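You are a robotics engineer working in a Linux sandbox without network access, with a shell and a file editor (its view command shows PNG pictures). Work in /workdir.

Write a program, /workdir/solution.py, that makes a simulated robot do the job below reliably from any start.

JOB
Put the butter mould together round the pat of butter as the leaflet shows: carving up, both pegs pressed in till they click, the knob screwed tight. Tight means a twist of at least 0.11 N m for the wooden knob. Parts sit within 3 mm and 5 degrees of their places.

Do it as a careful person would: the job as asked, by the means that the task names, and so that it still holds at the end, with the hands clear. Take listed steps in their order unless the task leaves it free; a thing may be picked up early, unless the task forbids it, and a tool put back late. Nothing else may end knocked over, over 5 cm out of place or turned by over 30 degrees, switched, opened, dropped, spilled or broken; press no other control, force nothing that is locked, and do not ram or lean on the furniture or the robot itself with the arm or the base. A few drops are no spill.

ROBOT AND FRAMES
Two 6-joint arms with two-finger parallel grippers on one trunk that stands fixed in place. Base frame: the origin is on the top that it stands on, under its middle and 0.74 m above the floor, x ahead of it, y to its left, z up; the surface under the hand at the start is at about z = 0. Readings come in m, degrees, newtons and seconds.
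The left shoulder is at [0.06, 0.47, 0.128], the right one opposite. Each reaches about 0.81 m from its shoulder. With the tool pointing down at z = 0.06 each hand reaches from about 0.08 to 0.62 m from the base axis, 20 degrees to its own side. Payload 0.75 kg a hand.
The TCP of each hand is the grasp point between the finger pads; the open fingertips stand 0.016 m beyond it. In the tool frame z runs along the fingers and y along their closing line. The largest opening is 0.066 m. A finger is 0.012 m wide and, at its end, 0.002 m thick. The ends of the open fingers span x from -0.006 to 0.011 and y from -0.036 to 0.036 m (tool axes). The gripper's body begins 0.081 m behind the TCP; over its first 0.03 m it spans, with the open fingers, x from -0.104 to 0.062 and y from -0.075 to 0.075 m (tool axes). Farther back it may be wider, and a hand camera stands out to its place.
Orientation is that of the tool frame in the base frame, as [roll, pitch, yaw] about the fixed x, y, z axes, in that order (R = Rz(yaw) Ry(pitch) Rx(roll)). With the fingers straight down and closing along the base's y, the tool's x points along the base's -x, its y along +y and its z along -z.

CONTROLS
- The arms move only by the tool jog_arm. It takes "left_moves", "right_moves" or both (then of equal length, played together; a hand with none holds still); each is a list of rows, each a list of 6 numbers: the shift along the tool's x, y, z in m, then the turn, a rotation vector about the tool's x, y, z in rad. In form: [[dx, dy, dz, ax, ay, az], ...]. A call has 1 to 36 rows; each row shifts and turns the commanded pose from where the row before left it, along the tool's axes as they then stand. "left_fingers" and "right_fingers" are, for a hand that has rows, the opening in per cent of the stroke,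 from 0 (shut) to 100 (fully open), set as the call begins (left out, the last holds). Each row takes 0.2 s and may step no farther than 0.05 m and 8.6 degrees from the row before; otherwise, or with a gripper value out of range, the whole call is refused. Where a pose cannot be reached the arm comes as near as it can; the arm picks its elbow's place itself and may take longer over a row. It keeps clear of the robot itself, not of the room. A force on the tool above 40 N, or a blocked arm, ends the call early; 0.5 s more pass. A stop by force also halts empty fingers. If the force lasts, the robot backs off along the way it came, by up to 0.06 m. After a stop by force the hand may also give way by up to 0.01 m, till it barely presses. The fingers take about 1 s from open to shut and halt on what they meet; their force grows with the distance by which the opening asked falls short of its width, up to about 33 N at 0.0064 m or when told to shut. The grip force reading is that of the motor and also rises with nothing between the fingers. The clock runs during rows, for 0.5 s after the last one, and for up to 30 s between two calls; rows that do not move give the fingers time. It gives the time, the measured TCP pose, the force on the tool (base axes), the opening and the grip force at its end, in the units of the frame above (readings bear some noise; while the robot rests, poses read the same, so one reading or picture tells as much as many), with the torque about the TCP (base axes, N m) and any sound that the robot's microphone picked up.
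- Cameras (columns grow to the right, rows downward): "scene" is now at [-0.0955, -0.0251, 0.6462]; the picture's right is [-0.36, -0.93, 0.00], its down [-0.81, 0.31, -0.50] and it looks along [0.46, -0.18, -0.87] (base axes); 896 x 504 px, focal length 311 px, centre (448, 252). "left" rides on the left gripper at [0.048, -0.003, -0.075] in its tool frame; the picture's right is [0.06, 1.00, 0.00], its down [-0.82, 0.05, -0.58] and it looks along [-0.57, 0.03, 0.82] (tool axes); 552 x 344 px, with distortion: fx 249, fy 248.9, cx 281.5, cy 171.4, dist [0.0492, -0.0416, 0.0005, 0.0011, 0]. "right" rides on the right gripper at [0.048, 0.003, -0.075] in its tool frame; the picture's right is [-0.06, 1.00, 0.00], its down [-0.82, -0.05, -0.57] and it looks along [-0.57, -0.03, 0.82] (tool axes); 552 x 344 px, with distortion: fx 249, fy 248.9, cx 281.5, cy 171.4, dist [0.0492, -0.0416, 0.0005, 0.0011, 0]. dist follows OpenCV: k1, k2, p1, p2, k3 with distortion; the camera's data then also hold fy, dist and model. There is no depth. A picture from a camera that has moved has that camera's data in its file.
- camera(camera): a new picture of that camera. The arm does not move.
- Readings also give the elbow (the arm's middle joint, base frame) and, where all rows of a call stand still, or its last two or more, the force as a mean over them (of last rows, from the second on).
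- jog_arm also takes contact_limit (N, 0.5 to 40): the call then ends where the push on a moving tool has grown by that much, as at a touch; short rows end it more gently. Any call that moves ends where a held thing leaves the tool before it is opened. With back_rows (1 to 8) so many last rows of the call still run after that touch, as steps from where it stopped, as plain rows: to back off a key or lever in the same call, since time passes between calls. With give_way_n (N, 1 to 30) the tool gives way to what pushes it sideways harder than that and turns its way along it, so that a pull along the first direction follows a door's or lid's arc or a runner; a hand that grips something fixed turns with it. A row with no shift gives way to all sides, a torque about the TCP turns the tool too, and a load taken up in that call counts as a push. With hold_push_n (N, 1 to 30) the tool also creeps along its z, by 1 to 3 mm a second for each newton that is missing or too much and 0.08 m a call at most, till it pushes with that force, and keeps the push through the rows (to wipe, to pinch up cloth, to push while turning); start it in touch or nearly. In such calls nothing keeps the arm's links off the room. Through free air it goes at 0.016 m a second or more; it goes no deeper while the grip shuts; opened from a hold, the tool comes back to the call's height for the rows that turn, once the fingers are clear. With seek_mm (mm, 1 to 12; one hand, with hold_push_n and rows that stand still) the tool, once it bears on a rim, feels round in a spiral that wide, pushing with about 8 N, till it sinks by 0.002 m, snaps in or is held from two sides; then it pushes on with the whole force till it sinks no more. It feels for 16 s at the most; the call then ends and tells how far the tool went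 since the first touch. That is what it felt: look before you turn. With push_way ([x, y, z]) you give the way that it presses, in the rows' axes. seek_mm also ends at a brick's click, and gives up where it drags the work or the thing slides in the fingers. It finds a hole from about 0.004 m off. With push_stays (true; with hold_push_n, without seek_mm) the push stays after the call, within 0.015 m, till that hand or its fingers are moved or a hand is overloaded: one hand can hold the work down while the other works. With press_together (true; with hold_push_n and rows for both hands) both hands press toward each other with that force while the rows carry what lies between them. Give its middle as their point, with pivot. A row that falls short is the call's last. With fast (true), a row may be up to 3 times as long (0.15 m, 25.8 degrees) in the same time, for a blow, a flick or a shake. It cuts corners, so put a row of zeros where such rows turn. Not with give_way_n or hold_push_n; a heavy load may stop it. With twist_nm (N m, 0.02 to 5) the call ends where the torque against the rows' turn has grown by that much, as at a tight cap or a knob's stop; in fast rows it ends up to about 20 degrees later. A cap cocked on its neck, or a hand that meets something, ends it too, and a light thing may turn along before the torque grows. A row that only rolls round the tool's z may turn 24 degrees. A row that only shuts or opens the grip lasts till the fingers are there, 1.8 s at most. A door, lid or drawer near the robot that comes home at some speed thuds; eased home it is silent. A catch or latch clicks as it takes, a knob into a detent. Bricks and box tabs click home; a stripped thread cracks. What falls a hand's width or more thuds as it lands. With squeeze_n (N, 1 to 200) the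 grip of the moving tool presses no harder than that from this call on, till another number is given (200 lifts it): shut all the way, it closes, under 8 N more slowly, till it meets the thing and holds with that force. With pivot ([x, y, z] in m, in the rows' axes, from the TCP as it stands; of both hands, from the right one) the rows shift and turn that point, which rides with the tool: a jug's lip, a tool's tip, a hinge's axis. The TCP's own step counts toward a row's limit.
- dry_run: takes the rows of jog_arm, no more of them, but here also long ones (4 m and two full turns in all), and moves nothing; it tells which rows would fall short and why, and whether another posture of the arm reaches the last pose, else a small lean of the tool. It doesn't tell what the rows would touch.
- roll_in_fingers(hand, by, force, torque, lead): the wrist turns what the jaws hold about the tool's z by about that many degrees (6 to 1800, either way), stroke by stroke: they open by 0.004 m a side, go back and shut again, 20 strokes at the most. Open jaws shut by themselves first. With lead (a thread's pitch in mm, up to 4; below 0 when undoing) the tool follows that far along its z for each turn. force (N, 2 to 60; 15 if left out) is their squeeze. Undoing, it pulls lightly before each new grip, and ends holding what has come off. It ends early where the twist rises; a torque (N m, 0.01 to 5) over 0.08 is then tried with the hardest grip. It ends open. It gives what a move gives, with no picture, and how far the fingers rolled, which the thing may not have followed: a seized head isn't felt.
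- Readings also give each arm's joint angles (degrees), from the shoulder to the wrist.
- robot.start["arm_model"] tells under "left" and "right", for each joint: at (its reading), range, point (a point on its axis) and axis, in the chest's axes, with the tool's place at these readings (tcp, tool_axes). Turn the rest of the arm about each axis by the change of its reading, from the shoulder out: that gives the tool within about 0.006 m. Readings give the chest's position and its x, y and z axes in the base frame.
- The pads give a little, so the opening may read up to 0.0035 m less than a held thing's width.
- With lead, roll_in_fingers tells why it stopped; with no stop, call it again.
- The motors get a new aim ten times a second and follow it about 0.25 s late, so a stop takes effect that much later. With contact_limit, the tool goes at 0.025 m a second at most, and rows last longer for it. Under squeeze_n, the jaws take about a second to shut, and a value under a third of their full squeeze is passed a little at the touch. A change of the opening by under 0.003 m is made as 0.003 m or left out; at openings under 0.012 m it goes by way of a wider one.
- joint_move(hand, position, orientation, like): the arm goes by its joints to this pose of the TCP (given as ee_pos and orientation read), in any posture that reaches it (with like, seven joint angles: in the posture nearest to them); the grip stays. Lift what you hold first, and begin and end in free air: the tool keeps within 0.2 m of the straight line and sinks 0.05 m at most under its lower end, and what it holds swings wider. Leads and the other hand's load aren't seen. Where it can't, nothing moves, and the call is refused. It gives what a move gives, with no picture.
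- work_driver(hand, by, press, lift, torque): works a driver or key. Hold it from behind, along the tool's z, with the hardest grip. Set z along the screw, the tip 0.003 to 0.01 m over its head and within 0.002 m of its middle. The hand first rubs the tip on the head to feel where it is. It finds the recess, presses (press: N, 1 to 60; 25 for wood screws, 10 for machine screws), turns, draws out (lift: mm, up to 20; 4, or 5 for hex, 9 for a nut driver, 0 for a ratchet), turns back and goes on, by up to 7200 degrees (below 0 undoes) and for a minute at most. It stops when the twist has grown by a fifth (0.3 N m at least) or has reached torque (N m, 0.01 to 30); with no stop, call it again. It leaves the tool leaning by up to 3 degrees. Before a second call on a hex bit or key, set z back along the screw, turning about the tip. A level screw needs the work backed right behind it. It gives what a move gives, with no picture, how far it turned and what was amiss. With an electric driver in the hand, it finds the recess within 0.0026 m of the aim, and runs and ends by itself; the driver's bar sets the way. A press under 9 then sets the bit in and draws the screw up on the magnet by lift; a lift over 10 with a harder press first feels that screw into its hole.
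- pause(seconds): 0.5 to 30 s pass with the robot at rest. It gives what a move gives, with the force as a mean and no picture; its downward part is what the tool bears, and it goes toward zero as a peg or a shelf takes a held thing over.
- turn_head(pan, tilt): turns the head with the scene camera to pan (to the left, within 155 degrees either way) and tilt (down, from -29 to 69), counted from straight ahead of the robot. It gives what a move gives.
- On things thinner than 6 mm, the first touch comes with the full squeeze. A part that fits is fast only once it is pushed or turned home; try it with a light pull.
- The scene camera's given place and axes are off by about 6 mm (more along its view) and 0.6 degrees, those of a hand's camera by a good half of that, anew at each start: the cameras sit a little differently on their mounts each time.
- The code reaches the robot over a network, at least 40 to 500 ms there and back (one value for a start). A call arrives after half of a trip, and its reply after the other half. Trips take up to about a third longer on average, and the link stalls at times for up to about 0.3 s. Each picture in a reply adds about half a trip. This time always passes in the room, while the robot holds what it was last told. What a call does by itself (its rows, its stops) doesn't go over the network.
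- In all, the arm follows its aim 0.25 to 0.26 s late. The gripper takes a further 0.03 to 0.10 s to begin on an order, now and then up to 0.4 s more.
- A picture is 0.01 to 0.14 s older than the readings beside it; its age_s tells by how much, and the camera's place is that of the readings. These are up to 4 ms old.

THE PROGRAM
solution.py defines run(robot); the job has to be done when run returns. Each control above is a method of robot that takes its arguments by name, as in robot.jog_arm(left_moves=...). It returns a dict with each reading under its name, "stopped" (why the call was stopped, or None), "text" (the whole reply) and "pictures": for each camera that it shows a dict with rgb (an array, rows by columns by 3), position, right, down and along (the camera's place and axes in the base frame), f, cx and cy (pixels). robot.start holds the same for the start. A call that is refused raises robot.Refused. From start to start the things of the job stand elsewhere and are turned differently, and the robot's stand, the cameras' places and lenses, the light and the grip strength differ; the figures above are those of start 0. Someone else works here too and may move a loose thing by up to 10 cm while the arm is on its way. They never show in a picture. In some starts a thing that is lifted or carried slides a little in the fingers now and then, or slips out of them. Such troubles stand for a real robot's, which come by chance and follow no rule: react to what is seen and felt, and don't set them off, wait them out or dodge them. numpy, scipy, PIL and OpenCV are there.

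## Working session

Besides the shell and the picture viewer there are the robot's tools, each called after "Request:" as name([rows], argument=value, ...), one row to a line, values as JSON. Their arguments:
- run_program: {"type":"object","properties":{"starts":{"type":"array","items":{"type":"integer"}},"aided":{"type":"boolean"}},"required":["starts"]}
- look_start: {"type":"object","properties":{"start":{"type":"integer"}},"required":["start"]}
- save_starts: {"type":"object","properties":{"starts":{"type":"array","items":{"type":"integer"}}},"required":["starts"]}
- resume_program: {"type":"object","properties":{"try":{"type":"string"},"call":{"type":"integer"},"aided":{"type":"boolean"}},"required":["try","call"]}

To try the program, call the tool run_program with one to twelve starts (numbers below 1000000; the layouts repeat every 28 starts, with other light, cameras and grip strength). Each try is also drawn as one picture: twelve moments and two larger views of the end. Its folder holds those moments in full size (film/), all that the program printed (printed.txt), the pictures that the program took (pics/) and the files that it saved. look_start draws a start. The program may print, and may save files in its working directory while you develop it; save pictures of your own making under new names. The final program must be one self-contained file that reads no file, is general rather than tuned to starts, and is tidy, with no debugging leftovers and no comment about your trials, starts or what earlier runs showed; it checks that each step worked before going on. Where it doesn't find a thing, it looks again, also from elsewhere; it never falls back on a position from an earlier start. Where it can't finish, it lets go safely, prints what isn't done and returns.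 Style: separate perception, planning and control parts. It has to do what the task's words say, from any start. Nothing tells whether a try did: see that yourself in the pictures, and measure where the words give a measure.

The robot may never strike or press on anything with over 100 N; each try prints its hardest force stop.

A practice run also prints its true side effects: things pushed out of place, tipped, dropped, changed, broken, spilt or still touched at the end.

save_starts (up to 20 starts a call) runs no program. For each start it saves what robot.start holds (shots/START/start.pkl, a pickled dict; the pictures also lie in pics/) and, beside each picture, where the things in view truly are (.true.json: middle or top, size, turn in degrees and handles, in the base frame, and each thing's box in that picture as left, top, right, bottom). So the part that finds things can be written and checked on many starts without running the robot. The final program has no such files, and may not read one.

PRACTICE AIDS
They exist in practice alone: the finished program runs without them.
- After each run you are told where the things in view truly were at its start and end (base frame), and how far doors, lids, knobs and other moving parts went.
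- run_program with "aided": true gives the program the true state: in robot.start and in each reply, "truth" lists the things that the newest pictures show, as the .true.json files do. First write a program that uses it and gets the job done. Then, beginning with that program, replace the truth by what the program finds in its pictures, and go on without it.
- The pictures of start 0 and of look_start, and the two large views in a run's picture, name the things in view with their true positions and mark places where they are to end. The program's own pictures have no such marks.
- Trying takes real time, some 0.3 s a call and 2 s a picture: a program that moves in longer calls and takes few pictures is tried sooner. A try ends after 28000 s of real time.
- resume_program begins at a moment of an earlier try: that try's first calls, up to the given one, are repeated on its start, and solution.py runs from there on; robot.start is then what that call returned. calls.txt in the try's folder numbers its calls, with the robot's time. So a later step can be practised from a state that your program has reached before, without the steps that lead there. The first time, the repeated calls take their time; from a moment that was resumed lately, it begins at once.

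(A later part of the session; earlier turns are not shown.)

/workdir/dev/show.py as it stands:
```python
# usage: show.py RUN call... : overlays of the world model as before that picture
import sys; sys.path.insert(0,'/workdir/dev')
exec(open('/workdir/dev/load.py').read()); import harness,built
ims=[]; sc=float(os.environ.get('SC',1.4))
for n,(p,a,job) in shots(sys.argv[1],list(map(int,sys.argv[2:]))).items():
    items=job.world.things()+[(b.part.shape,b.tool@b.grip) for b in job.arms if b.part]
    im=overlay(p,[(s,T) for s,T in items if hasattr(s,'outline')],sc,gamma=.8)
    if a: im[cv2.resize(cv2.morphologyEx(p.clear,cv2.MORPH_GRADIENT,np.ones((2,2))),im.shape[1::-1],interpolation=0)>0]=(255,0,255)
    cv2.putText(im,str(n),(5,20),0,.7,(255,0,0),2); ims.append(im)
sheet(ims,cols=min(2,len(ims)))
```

```bash
cd /workdir && cat src/c_perception.py; python - <<'E'
import cv2,numpy as np
ims=[cv2.imread(f'/workdir/runs/050_start33/pics/{n}_scene.png') for n in (229,241)]
ims=[cv2.resize(i[120:330,400:720],None,fx=3,fy=3,interpolation=cv2.INTER_CUBIC) for i in ims]
cv2.imwrite('/tmp/a.png',np.vstack(ims))
E
```

```text
# ======================================================================
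# Perception
# ======================================================================

# How many pixels a whole edge may be seen off its true place.
EDGE_BIAS = 0.35


class Picture:
    """A camera's picture together with the camera's pose."""

    def __init__(self, data):
        self.rgb = np.asarray(data["rgb"])
        self.focal = np.array([data["f"], data.get("fy") or data["f"]])
        self.centre = np.array([data["cx"], data["cy"]])
        self.distortion = np.zeros(5) if data.get("dist") is None else np.array(data["dist"], float)
        left, _, right = np.linalg.svd(np.array([data["right"], data["down"], data["along"]]).T)
        self.pose = frame(left @ right, data["position"])
        self.light = cv2.GaussianBlur((self.rgb.astype(np.float32) / 255) ** 2.2, (0, 0), 0.6)
        self.clear = np.zeros(self.rgb.shape[:2], np.uint8)
        self.clear[3:-3, 3:-3] = 1
        self.fields = {}
        self.redness = np.log((self.light[..., 0] + 0.002) / (self.light[..., 2] + 0.002))
        self.warm = None

    def pixels(self, points):
        local = (points - self.pose[:3, 3]) @ self.pose[:3, :3]
        depth = np.maximum(local[..., 2], MM)
        x, y = local[..., 0] / depth, local[..., 1] / depth
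        r2 = np.minimum(x * x + y * y, 2.2)
        k1, k2, p1, p2, k3 = self.distortion
        gain = 1 + r2 * (k1 + r2 * (k2 + r2 * k3))
        return np.stack([x * gain + 2 * p1 * x * y + p2 * (r2 + 2 * x * x),
                         y * gain + p1 * (r2 + 2 * y * y) + 2 * p2 * x * y], -1) * self.focal + self.centre

    @staticmethod
    def sample(image, pixels, how=cv2.INTER_LINEAR):
        flat = np.clip(pixels, -9, 9999).reshape(-1, 1, 2).astype(np.float32)
        rows = [cv2.remap(image, flat[k:k + 32000], None, how) for k in range(0, len(flat), 32000)]
        values = np.concatenate(rows) if rows else np.zeros((0,) + image.shape[2:])
        return values.reshape(pixels.shape[:-1] + image.shape[2:])

    def shows(self, pixels):
        return self.sample(self.clear, pixels, cv2.INTER_NEAREST) > 0

    def in_sight(self, points, others):
        """Which of the points are in the picture, with none of the other things before them."""
        keep = self.shows(self.pixels(points))
        for other, pose in others:
            back = inverse(pose)
            keep[keep] = ~behind(carry(back, points[keep]), carry(back, self.pose[None, :3, 3])[0], other.boxes)
        return keep

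    def board_redness(self, board, others):
        points = carry(board, np.array(list(itertools.product(span(0.14, 0.01), span(0.4, 0.01), [MM]))))
        return np.percentile(self.sample(self.redness, self.pixels(points[self.in_sight(points, others)])), 35)

    def mark_warm(self, board_redness):
        """Marks what has the colour of wood or butter, unlike the racks, the work board and the arms."""
        self.warm = np.clip((self.redness - board_redness - 0.6) / 0.3, 0, 1).astype(np.float32)

    def warmth(self, shape, poses, others):
        """For each pose, the share of the shape's face that has a part's colour."""
        core = thinned([shape.core], 60)[0]
        core = core[self.in_sight(carry(poses[len(poses) // 2], core), others)]
        if self.warm is None or len(core) < 6:
            return np.ones(len(poses))
        pixels = self.pixels(carry(poses, core))
        shown = self.shows(pixels)
        return (self.sample(self.warm, pixels) * shown).sum(1) / np.maximum(shown.sum(1), 1)

    def mask_fingers(self, tool, opening):
        share = np.linspace(0, 1, 8)[:, None]
        outer = FINGER_TIP + (FINGER_OUTER - FINGER_TIP) * share
        inner = FINGER_HEEL + (FINGER_INNER - FINGER_HEEL) * 1.15 * share
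        rim = np.r_[inner[::-1], outer, FINGER_OUTER + Y * 0.07 * share]
        hidden = np.zeros_like(self.clear)
        for side in (1, -1):
            polygon = self.pixels(carry(tool, on_finger(rim, side, opening)))
            polygon = np.r_[polygon, [[polygon[-1, 0], 2 * len(hidden)]]]
            cv2.fillPoly(hidden, [polygon.round().astype(np.int32)], 1)
        self.clear &= 1 - cv2.dilate(hidden, np.ones((7, 7), np.uint8))

    def edge_field(self, blur):
        """Each pixel's edge direction as a doubled angle, shorter where the edge is faint."""
        if blur not in self.fields:
            smooth = cv2.GaussianBlur(self.rgb.astype(np.float32), (0, 0), blur)
            gx, gy = cv2.Sobel(smooth, cv2.CV_32F, 1, 0) / 8, cv2.Sobel(smooth, cv2.CV_32F, 0, 1) / 8
            xx, xy, yy = (gx * gx).sum(2), (gx * gy).sum(2), (gy * gy).sum(2)
            field = np.dstack([xx - yy, 2 * xy]) / (xx + yy + 30 / blur ** 2)[..., None]
            self.fields[blur] = cv2.GaussianBlur(field * self.clear[..., None], (0, 0), 0.6 * blur)
        return self.fields[blur]

    def find_edges(self, pixels, normals, reach):
        """How far along its normal each pixel's edge lies, and how sure that is (0 to 1)."""
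        offsets = span(reach + 1, 0.5)
        along = normals[:, None, None, ::-1] * [-1, 1] * np.array([-1.2, 0, 1.2])[:, None]
        line = pixels[:, None] + offsets[:, None] * normals[:, None]
        light = np.maximum(self.sample(self.light, line[:, :, None] + along, cv2.INTER_CUBIC).mean(2), 0)
        slope = np.linalg.norm(light[:, 2:] - light[:, :-2], axis=2)
        shade = 255 * light ** (1 / 2.2)
        contrast = np.linalg.norm(shade[:, 3:-1] - shade[:, 1:-3], axis=2)
        before, middle, after = slope[:, :-2], slope[:, 1:-1], slope[:, 2:]
        contrast *= (middle >= before) & (middle > after) & self.shows(line[:, 2:-2])
        offsets = offsets[2:-2]
        best = np.arange(len(pixels)), np.argmax(np.sqrt(contrast) * np.exp(-(offsets / reach) ** 2), 1)
        curve = np.minimum(before[best] - 2 * middle[best] + after[best], -1e-9)
        fine = 0.5 * np.clip(0.5 * (before[best] - after[best]) / curve, -1, 1)
        return offsets[best[1]] + fine, np.clip((contrast[best] - 3) / 8, 0, 1)

    def silhouette(self, shape, pose):
        covered = np.zeros_like(self.clear)
        for bounds in shape.boxes:
            corners = self.pixels(carry(pose, box_points(bounds, 1))).clip(-2000, 3000)
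            cv2.fillConvexPoly(covered, cv2.convexHull(corners.round().astype(np.int32)), 1)
        return covered

    def projected_edges(self, pose, points, tangents):
        """Pixels and unit normals of edge points; poses may come in a stack."""
        pixels = self.pixels(carry(pose, points))
        along = unit(self.pixels(carry(pose, points + 0.1 * MM * tangents)) - pixels)
        return pixels, along[..., ::-1] * [-1, 1]


def edges_in_sight(picture, shape, pose, others=(), gap=0.0):
    """The shape's edge points, tangents and edge numbers that the picture should show.

    With `gap`, marks and edges that run closer to each other than so many pixels are left out.
    """
    eye = picture.pose[:3, 3]
    points, tangents, edge = shape.outline(carry(inverse(pose), eye[None])[0])
    placed = carry(pose, points)
    pixels, normals = picture.projected_edges(pose, points, tangents)
    keep = picture.in_sight(placed, others) & (np.abs((unit(placed - eye) * (tangents @ pose[:3, :3].T)).sum(1)) < 0.97)
    points, tangents, edge, pixels, normals = (a[keep] for a in (points, tangents, edge, pixels, normals))
    keep = (edge >= 0) | (gap == 0)
    if gap and len(points):
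        a, b = cKDTree(pixels).query_pairs(gap + 3, output_type="ndarray").T
        across = np.abs(((pixels[a] - pixels[b]) * normals[a]).sum(1))
        close = (edge[a] != edge[b]) & (np.abs((normals[a] * normals[b]).sum(1)) > 0.9)
        close &= (across < gap) & (across > 0.3)
        keep[a[close]] = keep[b[close]] = False
    return points[keep], tangents[keep], edge[keep]


def thinned(arrays, most):
    pick = np.linspace(0, len(arrays[0]) - 1, min(most, len(arrays[0]))).astype(int)
    return [array[pick] for array in arrays]


def edge_agreement(picture, edges, poses, blur):
    """For each pose, how well the picture's edges run along the given ones (-1 to 1)."""
    scores = []
    for first in range(0, len(poses), 1000):
        pixels, normals = picture.projected_edges(poses[first:first + 1000], *edges[:2])
        field = picture.sample(picture.edge_field(blur), pixels)
        nx, ny = normals[..., 0], normals[..., 1]
        scores.append((field[..., 0] * (nx * nx - ny * ny) + 2 * field[..., 1] * nx * ny).mean(1))
    return np.concatenate(scores)


def pose_grid(pose, shifts, turns=((0, 0, 0),)):
    """The pose under every combination of the shifts (three lists) and the turns."""
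    shifts = np.array(list(itertools.product(*shifts)))
    poses = np.tile(pose, (len(turns), len(shifts), 1, 1))
    poses[..., :3, :3] = (turn(np.array(turns, float)) @ pose[:3, :3])[:, None]
    poses[..., :3, 3] += shifts
    return poses.reshape(-1, 4, 4)


class Fit:
    """A pose that fits a picture, the share of its edges found there, and what they tell of the pose."""

    def __init__(self, pose, quality=0.0, count=0, information=np.zeros((6, 6))):
        self.pose, self.quality, self.count, self.information = pose, quality, count, information


def edge_slopes(picture, pose, points, normals):
    """The pixels of edge points, and how they move along their normals as the pose is nudged."""
    trials = np.array([pose] + [nudged(pose, 1e-6 * step) for step in np.eye(6)])
    pixels = picture.pixels(carry(trials, points))
    return pixels[0], ((pixels[1:] - pixels[0]) * normals).sum(-1).T / 1e-6


def weighed(slope, weight, edge):
    """The slopes times their weights, given that each edge as a whole may be seen a little off its place."""
    members = (edge == np.unique(edge)[:, None]) * weight
    shared = members @ slope / (members.sum(1) + EDGE_BIAS ** -2)[:, None]
    return slope * weight[:, None] - members.T @ shared


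def telling(picture, shape, pose, others):
    """The information that a fit to this view would give."""
    points, tangents, edge = edges_in_sight(picture, shape, pose, others, gap=3)
    if len(points) < 12:
        return np.zeros((6, 6))
    slope = edge_slopes(picture, pose, points, picture.projected_edges(pose, points, tangents)[1])[1]
    return slope.T @ weighed(slope, np.ones(len(edge)), edge)


def weights(sigma, axes=EYE):
    """The information in standard deviations along and about the given axes."""
    whiten = np.kron(np.eye(2), axes.T) / sigma[:, None]
    return whiten.T @ whiten


def fit_edges(picture, shape, pose, prior, others=(), reaches=(5, 3, 2, 1.5)):
    """Moves the pose till the shape's edges lie on the picture's; `prior` is the information that holds it back."""
    expected = pose
    for reach in reaches:
        points, tangents, edge = edges_in_sight(picture, shape, pose, others, gap=2.2 if reach <= 3 else 0)
        if len(points) < 12:
            return Fit(pose)
        pixels, normals = picture.projected_edges(pose, points, tangents)
        offset, sure = picture.find_edges(pixels, normals, reach)
        targets = pixels + normals * offset[:, None]
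        for _ in range(4):
            pixels, slope = edge_slopes(picture, pose, points, normals)
            miss = ((pixels - targets) * normals).sum(1)
            pull = weighed(slope, sure / (1 + (miss / (0.2 * reach)) ** 2) / (0.4 * reach) ** 2, edge).T
            change = np.linalg.solve(pull @ slope + prior, pull @ miss + prior @ difference(pose, expected))
            pose = nudged(pose, -change)
    say = np.sqrt((slope * np.linalg.solve(slope.T @ slope + prior, slope.T).T).sum(1))
    quality = np.average(sure * np.exp(-0.5 * (miss / 0.6) ** 2), weights=say)
    return Fit(pose, quality * min(1, 0.3 + picture.warmth(shape, pose[None], others)[0]), len(points), pull @ slope)


def best_fit(picture, shape, poses, prior, others=(), blur=1.5, tries=3):
    """Fits the shape, beginning from the most promising of the poses."""
    edges = thinned(edges_in_sight(picture, shape, poses[len(poses) // 2], others), 160)
    best = Fit(poses[len(poses) // 2])
    if len(edges[0]) < 12:
        return best
    scores = edge_agreement(picture, edges, poses, blur) + 0.5 * picture.warmth(shape, poses, others)
    probes = picture.pixels(carry(poses, thinned(edges, 5)[0]))
    for _ in range(tries):
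        top = np.argmax(scores)
        fit = fit_edges(picture, shape, poses[top], prior, others)
        best = max(best, fit, key=lambda f: f.quality * min(1, 1.3 * f.count / len(edges[0])))
        scores[np.linalg.norm(probes - probes[top], axis=-1).mean(1) < 3 * blur] = -1
        if best.quality > 0.92 or scores.max() < 0:
            break
    return best


def grip_prior(tool, pose, sigma):
    """The information on a held part's pose, from standard deviations at the pads and along the tool's axes."""
    at_pads = lever(carry(tool, PADS[None])[0] - pose[:3, 3])
    return at_pads.T @ weights(sigma, tool[:3, :3]) @ at_pads


def fit_held(picture, shape, tool, grip, slack, others):
    """Fits a part that may have slid by `slack` between the fingers, and swung about their closing line."""
    prior, pads, fits = grip_prior(tool, tool @ grip, spread([4, 2, 4], [1, 5, 1])), frame(position=PADS), []
    for reach in [3 * MM, slack][:1 + (slack > 3 * MM)]:
        step = max(reach / 6, MM)
        shifts = pose_grid(np.eye(4), [span(reach, step), span(2 * MM, 2 * MM), span(reach, step)],
                           np.outer(span(reach / MM * 1.5 * DEG, step / MM * DEG), Y))
        fits.append(best_fit(picture, shape, tool @ pads @ shifts @ inverse(pads) @ grip, prior, others,
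                             max(1.2, step / MM), 4))
        if fits[0].quality > 0.85:
            break
    return max(fits, key=lambda fit: fit.quality)


def fuse(poses, priors, views):
    """The poses of some things that best suit their priors and their fits in the pictures of several cameras.

    A view holds a fit for each thing, and how far its camera's pose may be off, as seen at the first thing.
    """
    blocks = np.eye(6 * (len(poses) + len(views))).reshape(-1, 6, 6 * (len(poses) + len(views)))
    rows = [(block, np.zeros(6), prior) for block, prior in zip(blocks, priors + [weights(s) for _, s in views])]
    steady = len(rows)
    for (fits, _), camera in zip(views, blocks[len(poses):]):
        for fit, pose, block in zip(fits, poses, blocks):
            if fit.quality > 0.5:
                rows.append((block + lever(pose[:3, 3] - poses[0][:3, 3]) @ camera, difference(fit.pose, pose),
                             fit.information))
    trust = np.ones(len(rows))
    for _ in range(8):
        change = np.linalg.solve(sum(t * a.T @ w @ a for t, (a, _, w) in zip(trust, rows)),
                                 sum(t * a.T @ w @ b for t, (a, b, w) in zip(trust, rows)))
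        trust[steady:] = [1 / (1 + (a @ change - b) @ w @ (a @ change - b) / 30) for a, b, w in rows[steady:]]
    dbg("fuse", trust[steady:], blocks[-1] @ change / spread(1, 1))
    return [nudged(pose, block @ change) for pose, block in zip(poses, blocks)]


def ground_height(points, board):
    local = carry(inverse(board), points)
    return BOARD_TOP * np.all(np.abs(local[..., :2]) < SHAPES["board"].bounds[1, :2], -1)


def laid(shape, lying, yaw, spot):
    """The level pose of a shape that lies in a given way with its middle over a spot."""
    corners = box_points(shape.bounds, 1) @ lying.T
    return frame(turn(Z * yaw), spot) @ frame(lying, -np.r_[corners.mean(0)[:2], corners[:, 2].min()])


def resting(shape, pose, board):
    """The pose in which the shape comes to rest there: flat, or leaning on the board's edge."""
    middle = carry(pose, shape.bounds.mean(0)[None])[0]
    points = carry(pose, shape.skin)
    points = points[points[:, 2] < middle[2]]
    arm = points - middle
    lift, roll, pitch = linprog([1, 0, 0], -np.c_[np.ones(len(arm)), arm[:, 1], -arm[:, 0]],
                                points[:, 2] - ground_height(points, board),
                                bounds=[(None, None), (-0.3, 0.3), (-0.3, 0.3)]).x
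    tilt = turn([roll, pitch, 0])
    return frame(tilt @ pose[:3, :3], middle + Z * lift + tilt @ (pose[:3, 3] - middle))


def rests_near(shape, pose, board):
    """The resting poses that a slightly wrong idea of the board's edge leaves open."""
    found = []
    for shift in [(0, 0, 0), *itertools.product((0.012, -0.012), (0.012, -0.012), [0])]:
        rest = resting(shape, pose, shifted(board, shift))
        new = all(apart(rest, other)[0] > 4 * MM or apart(rest, other)[1] > 4 * DEG for other in found)
        if new and apart(rest, pose)[1] < 0.29:
            found.append(rest)
    return found or [pose]


class Survey:
    """Finds the work board and the loose parts in a picture of the scene camera."""

    def __init__(self, picture):
        self.picture = picture
        logs = np.log(picture.light + 0.002)
        patch = np.array(list(itertools.product(span(0.1, 0.005) + 0.35, span(0.3, 0.005), [BOARD_TOP])))
        seen = picture.sample(logs, picture.pixels(patch)[picture.shows(picture.pixels(patch))])
        blue = seen[:, 2] - seen[:, 0]
        logs -= np.median(seen[blue >= np.percentile(blue, 70)], 0)
        self.tones = np.dstack([logs[..., 0] - logs[..., 1], logs[..., 2] - logs[..., 1], logs[..., 1]])

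    def likeness(self, kind, others):
        """How much each pixel that shows none of the other things has the colour of this kind of part."""
        likeness = np.exp(-0.5 * (((self.tones - COLOURS[kind]) / [0.2, 0.22, 0.8]) ** 2).sum(2))
        for shape, pose in others:
            if shape is not SHAPES["board"]:
                likeness *= 1 - self.picture.silhouette(shape, pose)
        return likeness.astype(np.float32)

    def board(self):
        poses = pose_grid(at(350, 0, 12), (span(0.1, 0.005), span(0.2, 0.005), [0]),
                          Z * span(6 * DEG, 1 * DEG)[:, None])
        return best_fit(self.picture, SHAPES["board"], poses, weights(spread([20, 20, 10], [1, 1, 5])))

    def merit(self, shape, pose, likeness, others):
        """Rewards edges and colour where the pose has them, and punishes the colour round about."""
        edges = edges_in_sight(self.picture, shape, pose, others)
        if len(edges[0]) < 12:
            return 0
        inside = self.picture.silhouette(shape, pose)
        around = cv2.dilate(inside, np.ones((15, 15))) - cv2.dilate(inside, np.ones((3, 3)))
        colour = ((likeness * inside).sum() - (likeness ** 2 * around).sum()) / inside.sum()
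        return edge_agreement(self.picture, edges, pose[None], 0.8)[0] + colour

    def candidates(self, shape, lying, board, likeness):
        """The likeliest level poses of a part that lies in a given way, by colour and edges."""
        picture, found = self.picture, []
        places = np.array(list(itertools.product(span(0.3, 0.005) + 0.35, span(0.6, 0.005), [0])))
        places[:, 2] = ground_height(places, board)
        density = picture.sample(cv2.GaussianBlur(likeness, (0, 0), 5),
                                 picture.pixels(places + 0.7 * Z * np.ptp((shape.bounds @ lying.T)[:, 2])))
        spots = places[density > 0.3 * density.max()]
        tiles = np.unique(np.floor(spots[:, :2] / 0.12), axis=0, return_inverse=True)[1].ravel()
        round_part = shape.profile is not None and lying is EYE
        yaws = [0] if round_part else np.arange(0, 180 if lying is EYE else 360, 6)
        for tile, yaw in itertools.product(np.unique(tiles), yaws):
            poses = np.tile(laid(shape, lying, yaw * DEG, np.zeros(3)), (np.sum(tiles == tile), 1, 1))
            poses[:, :3, 3] += spots[tiles == tile]
            edges = thinned(edges_in_sight(picture, shape, poses[len(poses) // 2]), 70)
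            if len(edges[0]) > 12:
                inside = picture.pixels(carry(poses, thinned([shape.core], 30)[0]))
                scores = edge_agreement(picture, edges, poses, 1.2) + 0.7 * picture.sample(likeness, inside).mean(1)
                found += [(scores[k], poses[k]) for k in np.argsort(-scores)[:2]]
        chosen = []
        for _, pose in sorted(found, key=lambda item: -item[0])[:100]:
            if all(apart(pose, other)[0] > 0.008 or apart(pose, other)[1] > 10 * DEG for other in chosen):
                chosen.append(pose)
        return chosen[:6]

    def near(self, shape, pose, likeness, others):
        prior = weights(spread([10, 10, 1], [1, 1, 8]))
        pose = fit_edges(self.picture, shape, pose, prior, others, reaches=(4, 3, 2, 1.5)).pose
        return Fit(pose, self.merit(shape, pose, likeness, others))

    def find(self, kind, board, others):
        """The best fit of a kind of part anywhere but in the places of the other things."""
        shape, best = SHAPES[kind], Fit(None)
        likeness = self.likeness(kind, others)
        for lying in LYING.get(kind, [EYE]):
            for pose in self.candidates(shape, lying, board, likeness):
                for rest in rests_near(shape, pose, board):
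                    best = max(best, self.near(shape, rest, likeness, others), key=lambda fit: fit.quality)
        return best
```

View /tmp/a.png

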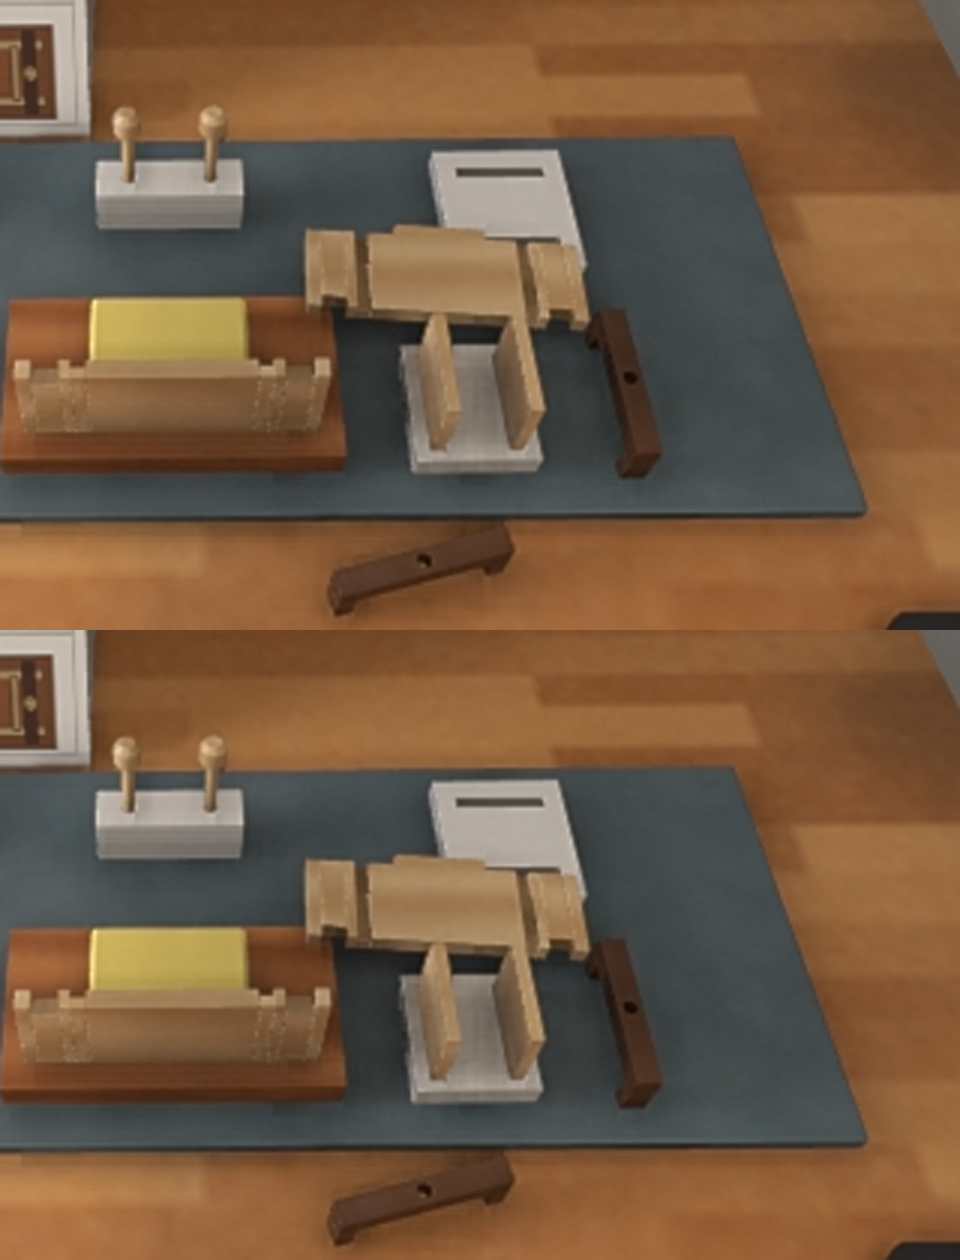

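```bash
cd /workdir && SC=1.6 python dev/show.py 050_start43 582 583 597 598 644 645 648 649 661 667 2>&1 | tail -3
```

```text
(no output)
```

View /tmp/a.png

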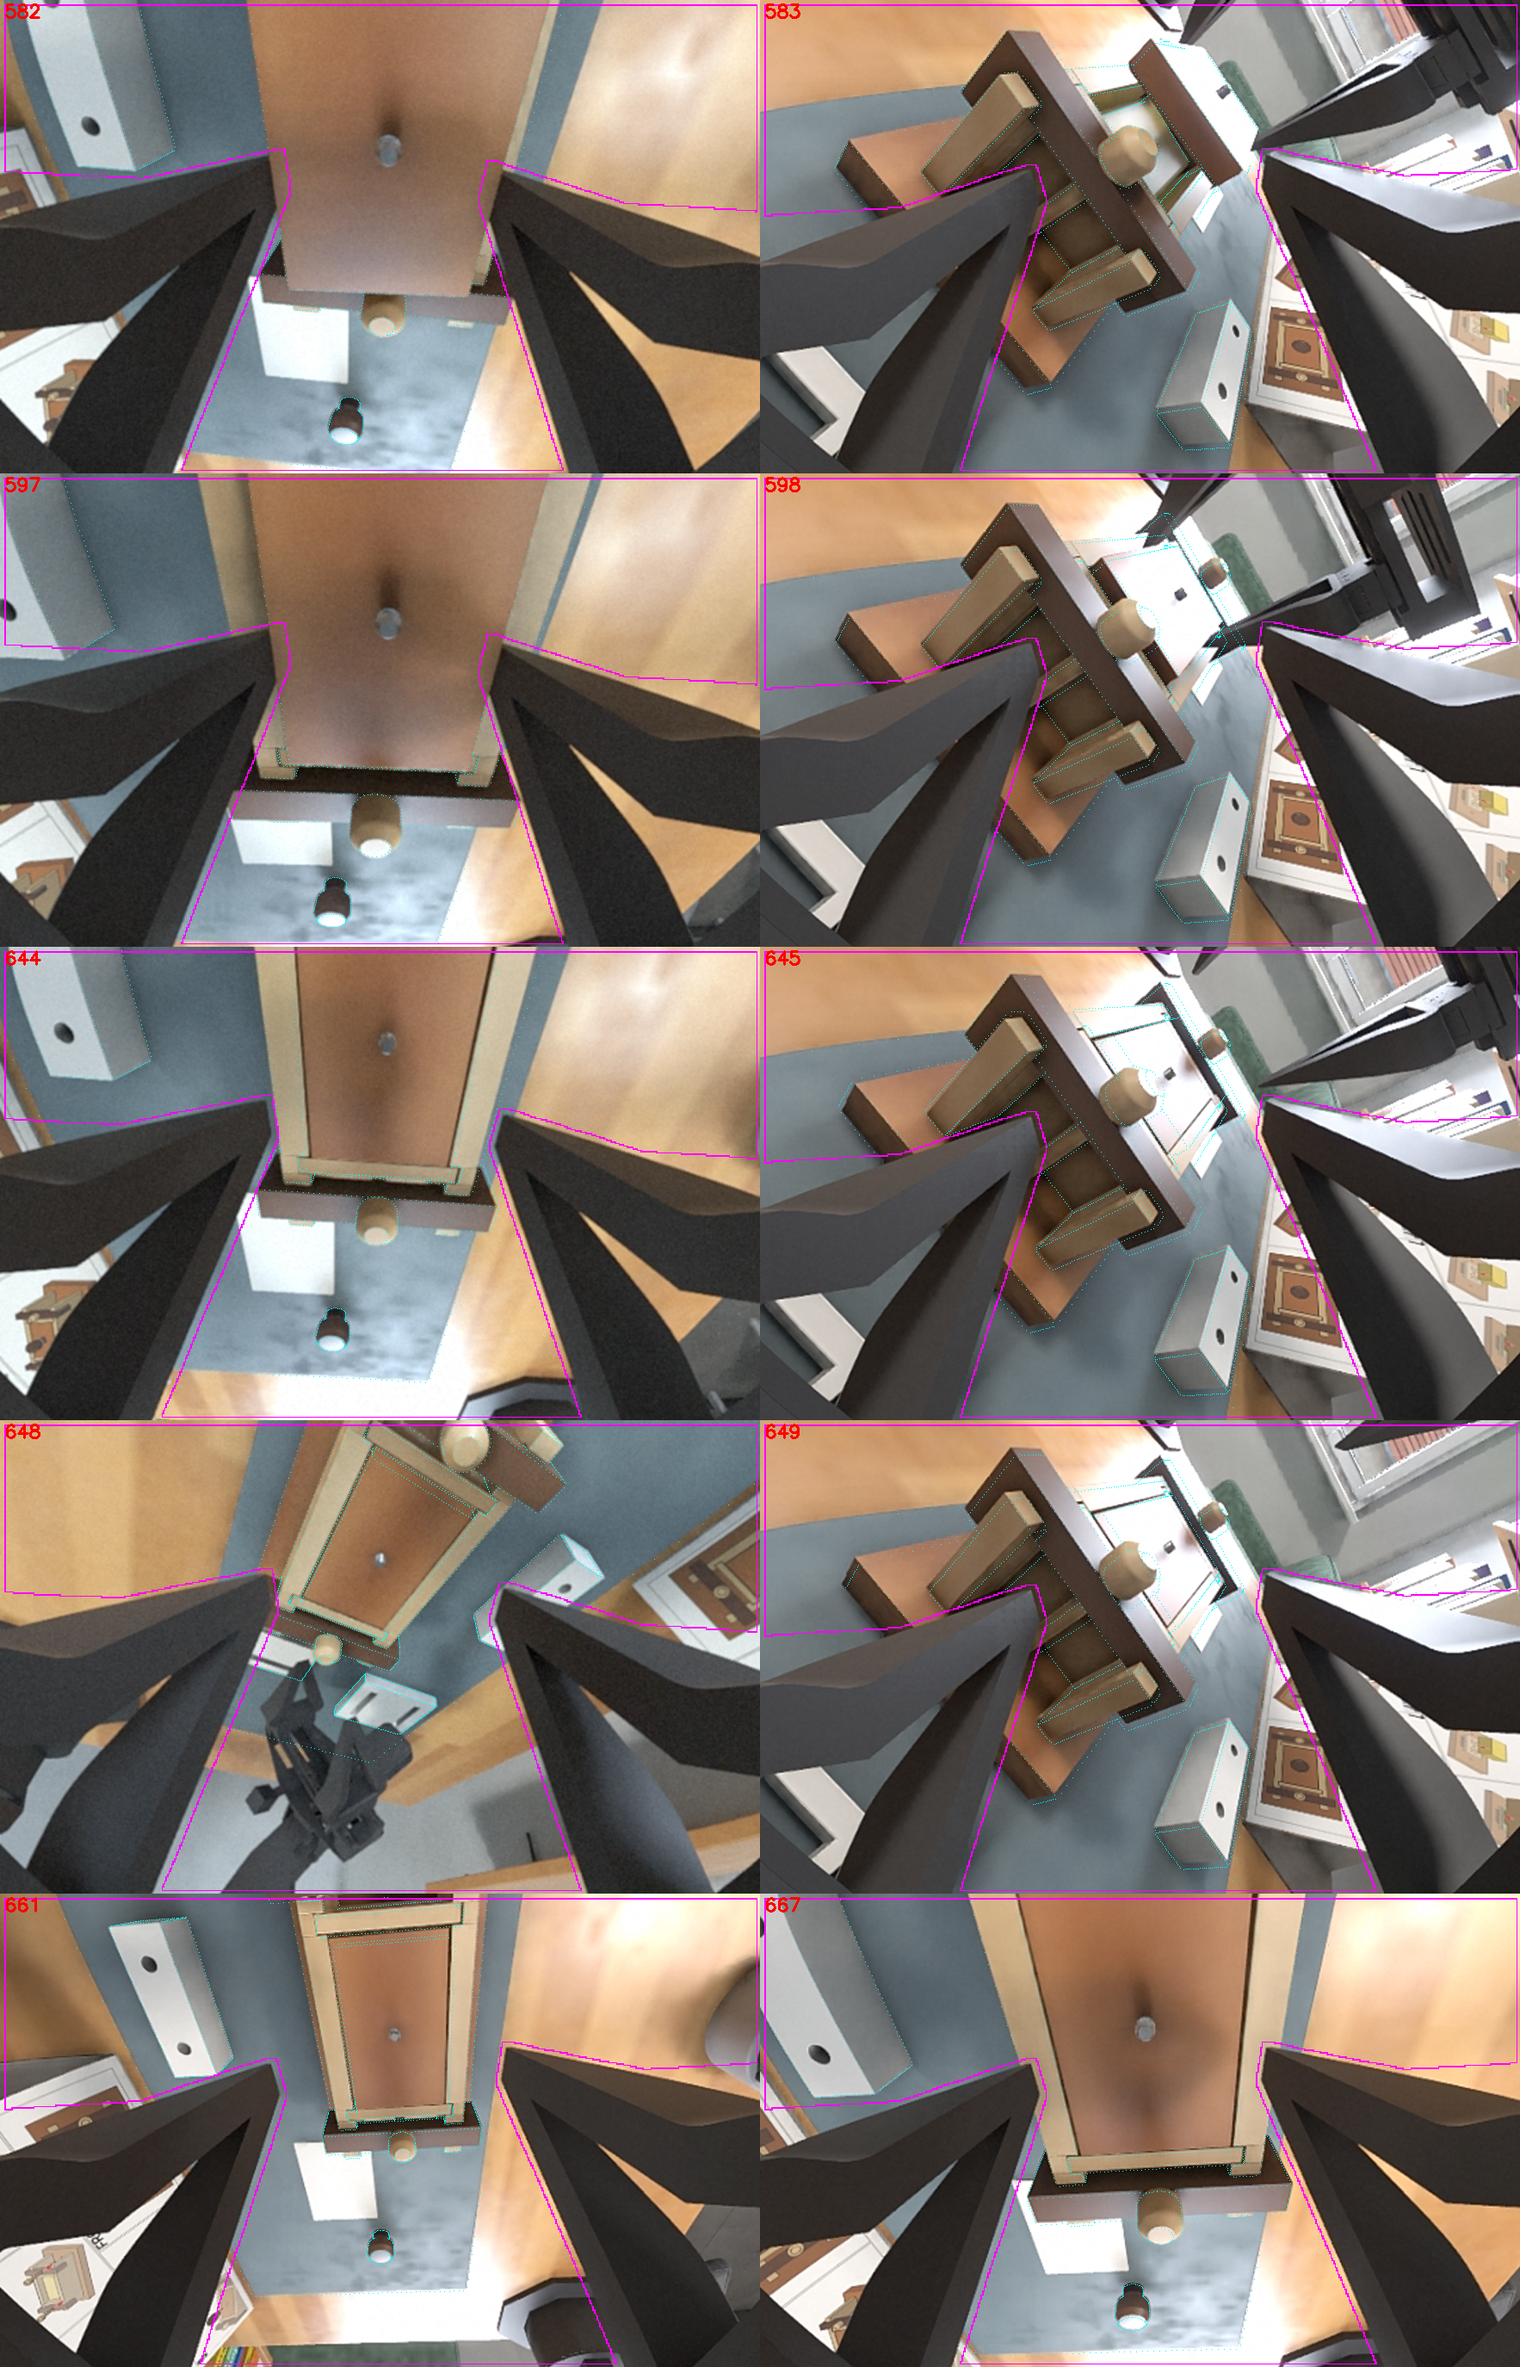

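```bash
cd /workdir && cat dev/calls.py; python dev/calls.py 050_start40 196 205; cat src/a_geometry.py | sed -n 105,190p; cat dev/p1.py
```

```text
# usage: calls.py RUN first last : per call, force / joints / command lead
import sys; sys.path.insert(0,'/workdir/dev')
import harness,glob,numpy as np
st,L=harness.read_log(sorted(glob.glob(f'/workdir/runs/{sys.argv[1]}*'))[0])
for n,name,kw,r,snap in L:
    if int(sys.argv[2])<=n<=int(sys.argv[3]) and name!='camera':
        for h in ('left','right'):
            if h+'_moves' in kw or kw.get('hand')==h:
                print(n,h,len(kw.get(h+'_moves',[])),'pos',np.array(r[h+'_ee_pos'])*1e3,'F',r[h+'_wrist_force'],'M',r[h+'_moment'],'q',np.delete(r[h+'_joint angles'],[2]).round(0),'open',r[h+'_opening'])
196 right 20 pos [ 441.1 -170.8  200.5] F [-5.5, -4.1, -4.3] M [0.08, -0.21, 0.01] q [ 39.  28.  56.  -2.  98. -54.] open 0.0262
197 right 0 pos [ 441.1 -170.8  200.6] F [-4.9, -4.0, -5.5] M [0.12, -0.22, 0.01] q [ 39.  28.  56.  -2.  98. -54.] open 0.0262
199 right 12 pos [ 440.2 -153.5  127.8] F [-1.7, -1.7, 0.9] M [0.02, 0.13, 0.01] q [ 50.  58.  24. -31. 126. -56.] open 0.0262
203 right 9 pos [ 432.3 -151.3  147.9] F [7.7, 10.8, 0.6] M [-0.24, 0.08, -0.13] q [ 50.  54.  26. -29. 126. -56.] open 0.0262
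204 right 21 pos [ 312.2 -486.9  257.8] F [2.7, -0.6, 1.9] M [0.03, 0.03, 0.02] q [ -5. -18. 103.   1.  98.  -8.] open 0.0262
205 right 0 pos [ 298.3 -474.   269.7] F [4.5, -0.6, 0.8] M [0.1, -0.18, 0.04] q [  0. -21. 103.  -2. 100.  -2.] open 0.0262
    return np.sort(np.array([[x0, y0, z0], [x1, y1, z1]], float), axis=0) * MM


def box_distance(points, boxes):
    """Signed distance from each point to the nearest of the boxes."""
    excess = np.abs(points[..., None, :] - boxes.mean(1)) - (boxes[:, 1] - boxes[:, 0]) / 2
    outside = np.sqrt((np.maximum(excess, 0) ** 2).sum(-1))
    return (outside + np.minimum(excess.max(-1), 0)).min(-1)


def box_points(bounds, step):
    """Points that cover the faces of a box."""
    axes = [np.linspace(low, high, 1 + int(np.ceil((high - low) / step))) for low, high in bounds.T]
    points = np.array(list(itertools.product(*axes)))
    return points[(np.isclose(points, bounds[0]) | np.isclose(points, bounds[1])).any(1)]


def behind(points, eye, boxes):
    """Which points the boxes hide from the eye."""
    ray = eye - points
    ray[np.abs(ray) < 1e-12] = 1e-12
    first = (boxes[:, 0] + 0.05 * MM - points[:, None]) / ray[:, None]
    second = (boxes[:, 1] - 0.05 * MM - points[:, None]) / ray[:, None]
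    enter, leave = np.minimum(first, second).max(2), np.maximum(first, second).min(2)
    return ((leave > np.maximum(enter, 0)) & (enter < 1)).any(1)


class Kinematics:
    """One arm's chain of six joints; the angles carry the right arm's signs."""

    UPPER_ARM = np.array([0.05955, 0, 0.3])
    FOREARM, HAND = 0.3, 0.1998
    BEND = np.arctan2(UPPER_ARM[0], UPPER_ARM[2])
    LOW = np.array([-100, -100, 22, -150, 8, -170]) * DEG
    HIGH = np.array([100, 68, 170, 150, 123, 170]) * DEG

    def __init__(self, shoulder):
        self.shoulder = np.array(shoulder, float)

    @staticmethod
    def about_z(angle):
        c, s = np.cos(angle), np.sin(angle)
        return np.array([[c, -s, 0], [s, c, 0], [0, 0, 1]])

    @staticmethod
    def about_y(angle):
        c, s = np.cos(angle), np.sin(angle)
        return np.array([[c, 0, s], [0, 1, 0], [-s, 0, c]])

    def chain(self, q):
        """The elbow's place, the wrist's place and the tool's pose."""
        upper = self.about_z(q[0]) @ self.about_y(q[1])
        fore = upper @ self.about_y(q[2])
        tool = fore @ self.about_z(q[3]) @ self.about_y(q[4]) @ self.about_z(q[5])
        elbow = self.shoulder + upper @ self.UPPER_ARM
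        wrist = elbow + fore[:, 2] * self.FOREARM
        return elbow, wrist, frame(tool, wrist + tool[:, 2] * self.HAND)

    def forward(self, q):
        return self.chain(q)[2]

    def solve(self, pose):
        """Joint angles for the pose, elbow up; the arm is straight where it is out of reach."""
        wrist = pose[:3, 3] - pose[:3, 2] * self.HAND - self.shoulder
        upper, fore = np.linalg.norm(self.UPPER_ARM), self.FOREARM
        bend = np.arccos(np.clip((wrist @ wrist - upper ** 2 - fore ** 2) / (2 * upper * fore), -1, 1))
        waist = np.arctan2(wrist[1], wrist[0])
        shoulder = (np.arctan2(np.hypot(wrist[0], wrist[1]), wrist[2]) - self.BEND
                    - np.arctan2(fore * np.sin(bend), upper + fore * np.cos(bend)))
        elbow = bend + self.BEND
        rest = (self.about_z(waist) @ self.about_y(shoulder + elbow)).T @ pose[:3, :3]
        return np.array([waist, shoulder, elbow, np.arctan2(rest[1, 2], rest[0, 2]),
                         np.arccos(np.clip(rest[2, 2], -1, 1)), np.arctan2(rest[2, 1], -rest[2, 0])])

    def levers(self, q):
        """How far the tool sinks for each radian that a joint turns."""
        height = self.forward(q)[2, 3]
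        return np.array([height - self.forward(q + 1e-4 * step)[2, 3] for step in np.eye(6)]) / 1e-4

    def within_limits(self, q):
        return bool(np.all(q > self.LOW) and np.all(q < self.HIGH))

exec(open('/workdir/dev/load.py').read()); import json
class A:
    def __init__(s,n,sg): s.name=n; s.kinematics=Kinematics([.06,.47*sg,.128]); s.calibration=Calibration(n,s.kinematics); s.part=None; s.opening=.066; s.tool=frame(np.diag([-1.,1,-1]),[.3,.47*sg,.27])
def world(S):
    th=json.load(open(f'/workdir/shots/{S}/pics/000_scene.true.json'))['things']; w=World()
    b=[t for t in th if t['name']=='work board'][0]; w.set_board(at(b['centre'][0]*1000,b['centre'][1]*1000,12,b['yaw']+90))
    for k in set(w.LOOSE):
        for p,t in zip(w.of_kind(k),[t for t in th if KIND.get(t['name'])==k]):
            ly=ON_X_FACE if t['tilt']>60 else EYE
            p.pose=resting(p.shape,laid(p.shape,ly,t['yaw']*DEG,np.r_[t['centre'][:2],.012]),w.board)
    return w
if __name__=='__main__':
  for S in map(int,sys.argv[1:]):
    w=world(S); arms=[A('left',1),A('right',-1)]; pl=Planner(w,arms); out=f'{S}:'; t0=time.time()
    for k in SEATS:
        if any(p.pose is None for p in w.of_kind(k)): out+=f' {k}?'; continue
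        out+=f' {k[:2]}'
        while w.open_seats(k):
            parts=[p for p in w.of_kind(k) if p.seat is None]
            try:
                r=pl.route(parts,w.open_seats(k)); p,seat=r.part,r.seat
                out+=f" {r.cost:.0f}"+''.join(a.name[0].upper()+'%d'%np.degrees(np.arccos(min(1,abs(g.tool[2,2])))).round() for a,g in r.holds)
                if r.stop is not None: out+=f'@{r.stop[0,3]:.2f},{r.stop[1,3]:.2f}'; p.pose=r.stop; p.propped=False; continue
            except Trouble: out+=' !!!'; p,seat=parts[0],w.open_seats(k)[0]
            p.pose=w.base.pose@seat; p.seat=seat; p.propped=False
        out+='|'
    print(out,f'{time.time()-t0:.0f}s',flush=True)
```

```bash
cd /workdir && SC=1.5 python dev/show.py 050_start40 198 200 207 210 213 229; cat dev/harness.py; cat dev/exp.py
```

```text
import pickle,time,os,traceback,importlib,io,sys,cv2,numpy as np
np.set_printoptions(precision=2,suppress=True,linewidth=200)
import built
def packed(r):
    r=dict(r); r.pop('truth',None)
    if r.get('pictures'): r['pictures']={k:{**d,'rgb':cv2.imencode('.png',np.asarray(d['rgb']))[1]} for k,d in r['pictures'].items()}
    return r
def unpacked(r):
    for d in (r.get('pictures') or {}).values(): d['rgb']=cv2.imdecode(d['rgb'],-1)
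    return r
def read_log(run):
    f=open(run+'/log.pkl','rb'); st=unpacked(pickle.load(f)); L=[]
    try:
        while True: L.append(pickle.load(f))
    except (EOFError,pickle.UnpicklingError): return st,L
class Proxy:
    """Counts and logs the calls."""
    def __init__(s,robot,n=0):
        s.r=robot; s.n=n; s.start=robot.start; s.Refused=robot.Refused; s.clock=robot.start.get('clock',0); s.job=None; s.real=0
        s.log=open('log.pkl','wb'); pickle.dump(packed(robot.start),s.log)
    def __getattr__(s,name):
        if name.startswith('__'): raise AttributeError(name)
        def f(**k):
            t=time.time(); r=getattr(s.r,name)(**k); s.n+=1; built.CALL[0]=s.n; s.clock=r.get('clock',s.clock); s.real+=time.time()-t
            s.last=r; s.dt=time.time()-t
            if r.get('stopped') or r.get('heard'): built.dbg('EVENT',name,r.get('stopped'),r.get('heard'))
            pickle.dump((s.n,name,k,packed(r),snapshot(s.job) if name=='camera' else None),s.log); s.log.flush(); return r
        return f
def bare(d):
    p=built.Picture.__new__(built.Picture); p.__dict__.update(d); p.clear=cv2.imdecode(d['clear'],-1); return p
class P(pickle.Pickler):
    def persistent_id(s,o):
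        if isinstance(o,Proxy): return 'robot'
        if isinstance(o,built.Shape):
            for k,v in built.SHAPES.items():
                if v is o: return k
    def reducer_override(s,o):
        if isinstance(o,built.Picture): return bare,({**{k:getattr(o,k) for k in('focal','centre','distortion','pose')},'clear':cv2.imencode('.png',o.clear)[1]},)
        return NotImplemented
class U(pickle.Unpickler):
    robot=None
    def persistent_load(s,k): return s.robot if k=='robot' else built.SHAPES[k]
def snapshot(job):
    b=io.BytesIO(); P(b).dump(job); return b.getvalue()
def restore(data,robot=None):
    u=U(io.BytesIO(data)); u.robot=robot; return u.load()
def save(job,name):
    pickle.dump((job.robot.n,snapshot(job)),open(f'ck_{name}.pkl','wb')); built.dbg(f'[ck {name} call {job.robot.n} t={job.robot.clock:.0f} real {time.time()-T0:.0f} robot {job.robot.real:.0f} cpu {time.process_time():.0f}]')
def run(robot):
    global T0; T0=time.time()
    import exp
    p=Proxy(robot); built.OUT[0]=open('dbg.txt','w',buffering=1)
    if exp.RESUME:
        p.n,data=pickle.load(open(f'/workdir/runs/{exp.RESUME[0]}/ck_{exp.RESUME[1]}.pkl','rb')); job=restore(data,p)
    else: job=built.Job(p)
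    p.job=job
    try: exp.main(job)
    except BaseException as e:
        traceback.print_exc(file=built.OUT[0]); print('EXC',repr(e),[f'{f.name}:{f.lineno}' for f in traceback.extract_tb(e.__traceback__)[2:]])
    finally:
        save(job,'last'); print(f'[last call {p.n} real {time.time()-T0:.0f}]')
from built import *
import built,harness,time,pickle
from harness import save
S=spread(1,1)
RESUME=None
def main(job):
    job.ATTEMPTS=4
    if not hasattr(job,'done'):
        job.persist(job.calibrate); job.done=0; save(job,'cal')
    while job.done<12:
        job.persist(job.seat,job.STEPS[job.done]); job.done+=1; save(job,f's{job.done}')
    job.clear_hands(); print('ALL DONE')
```

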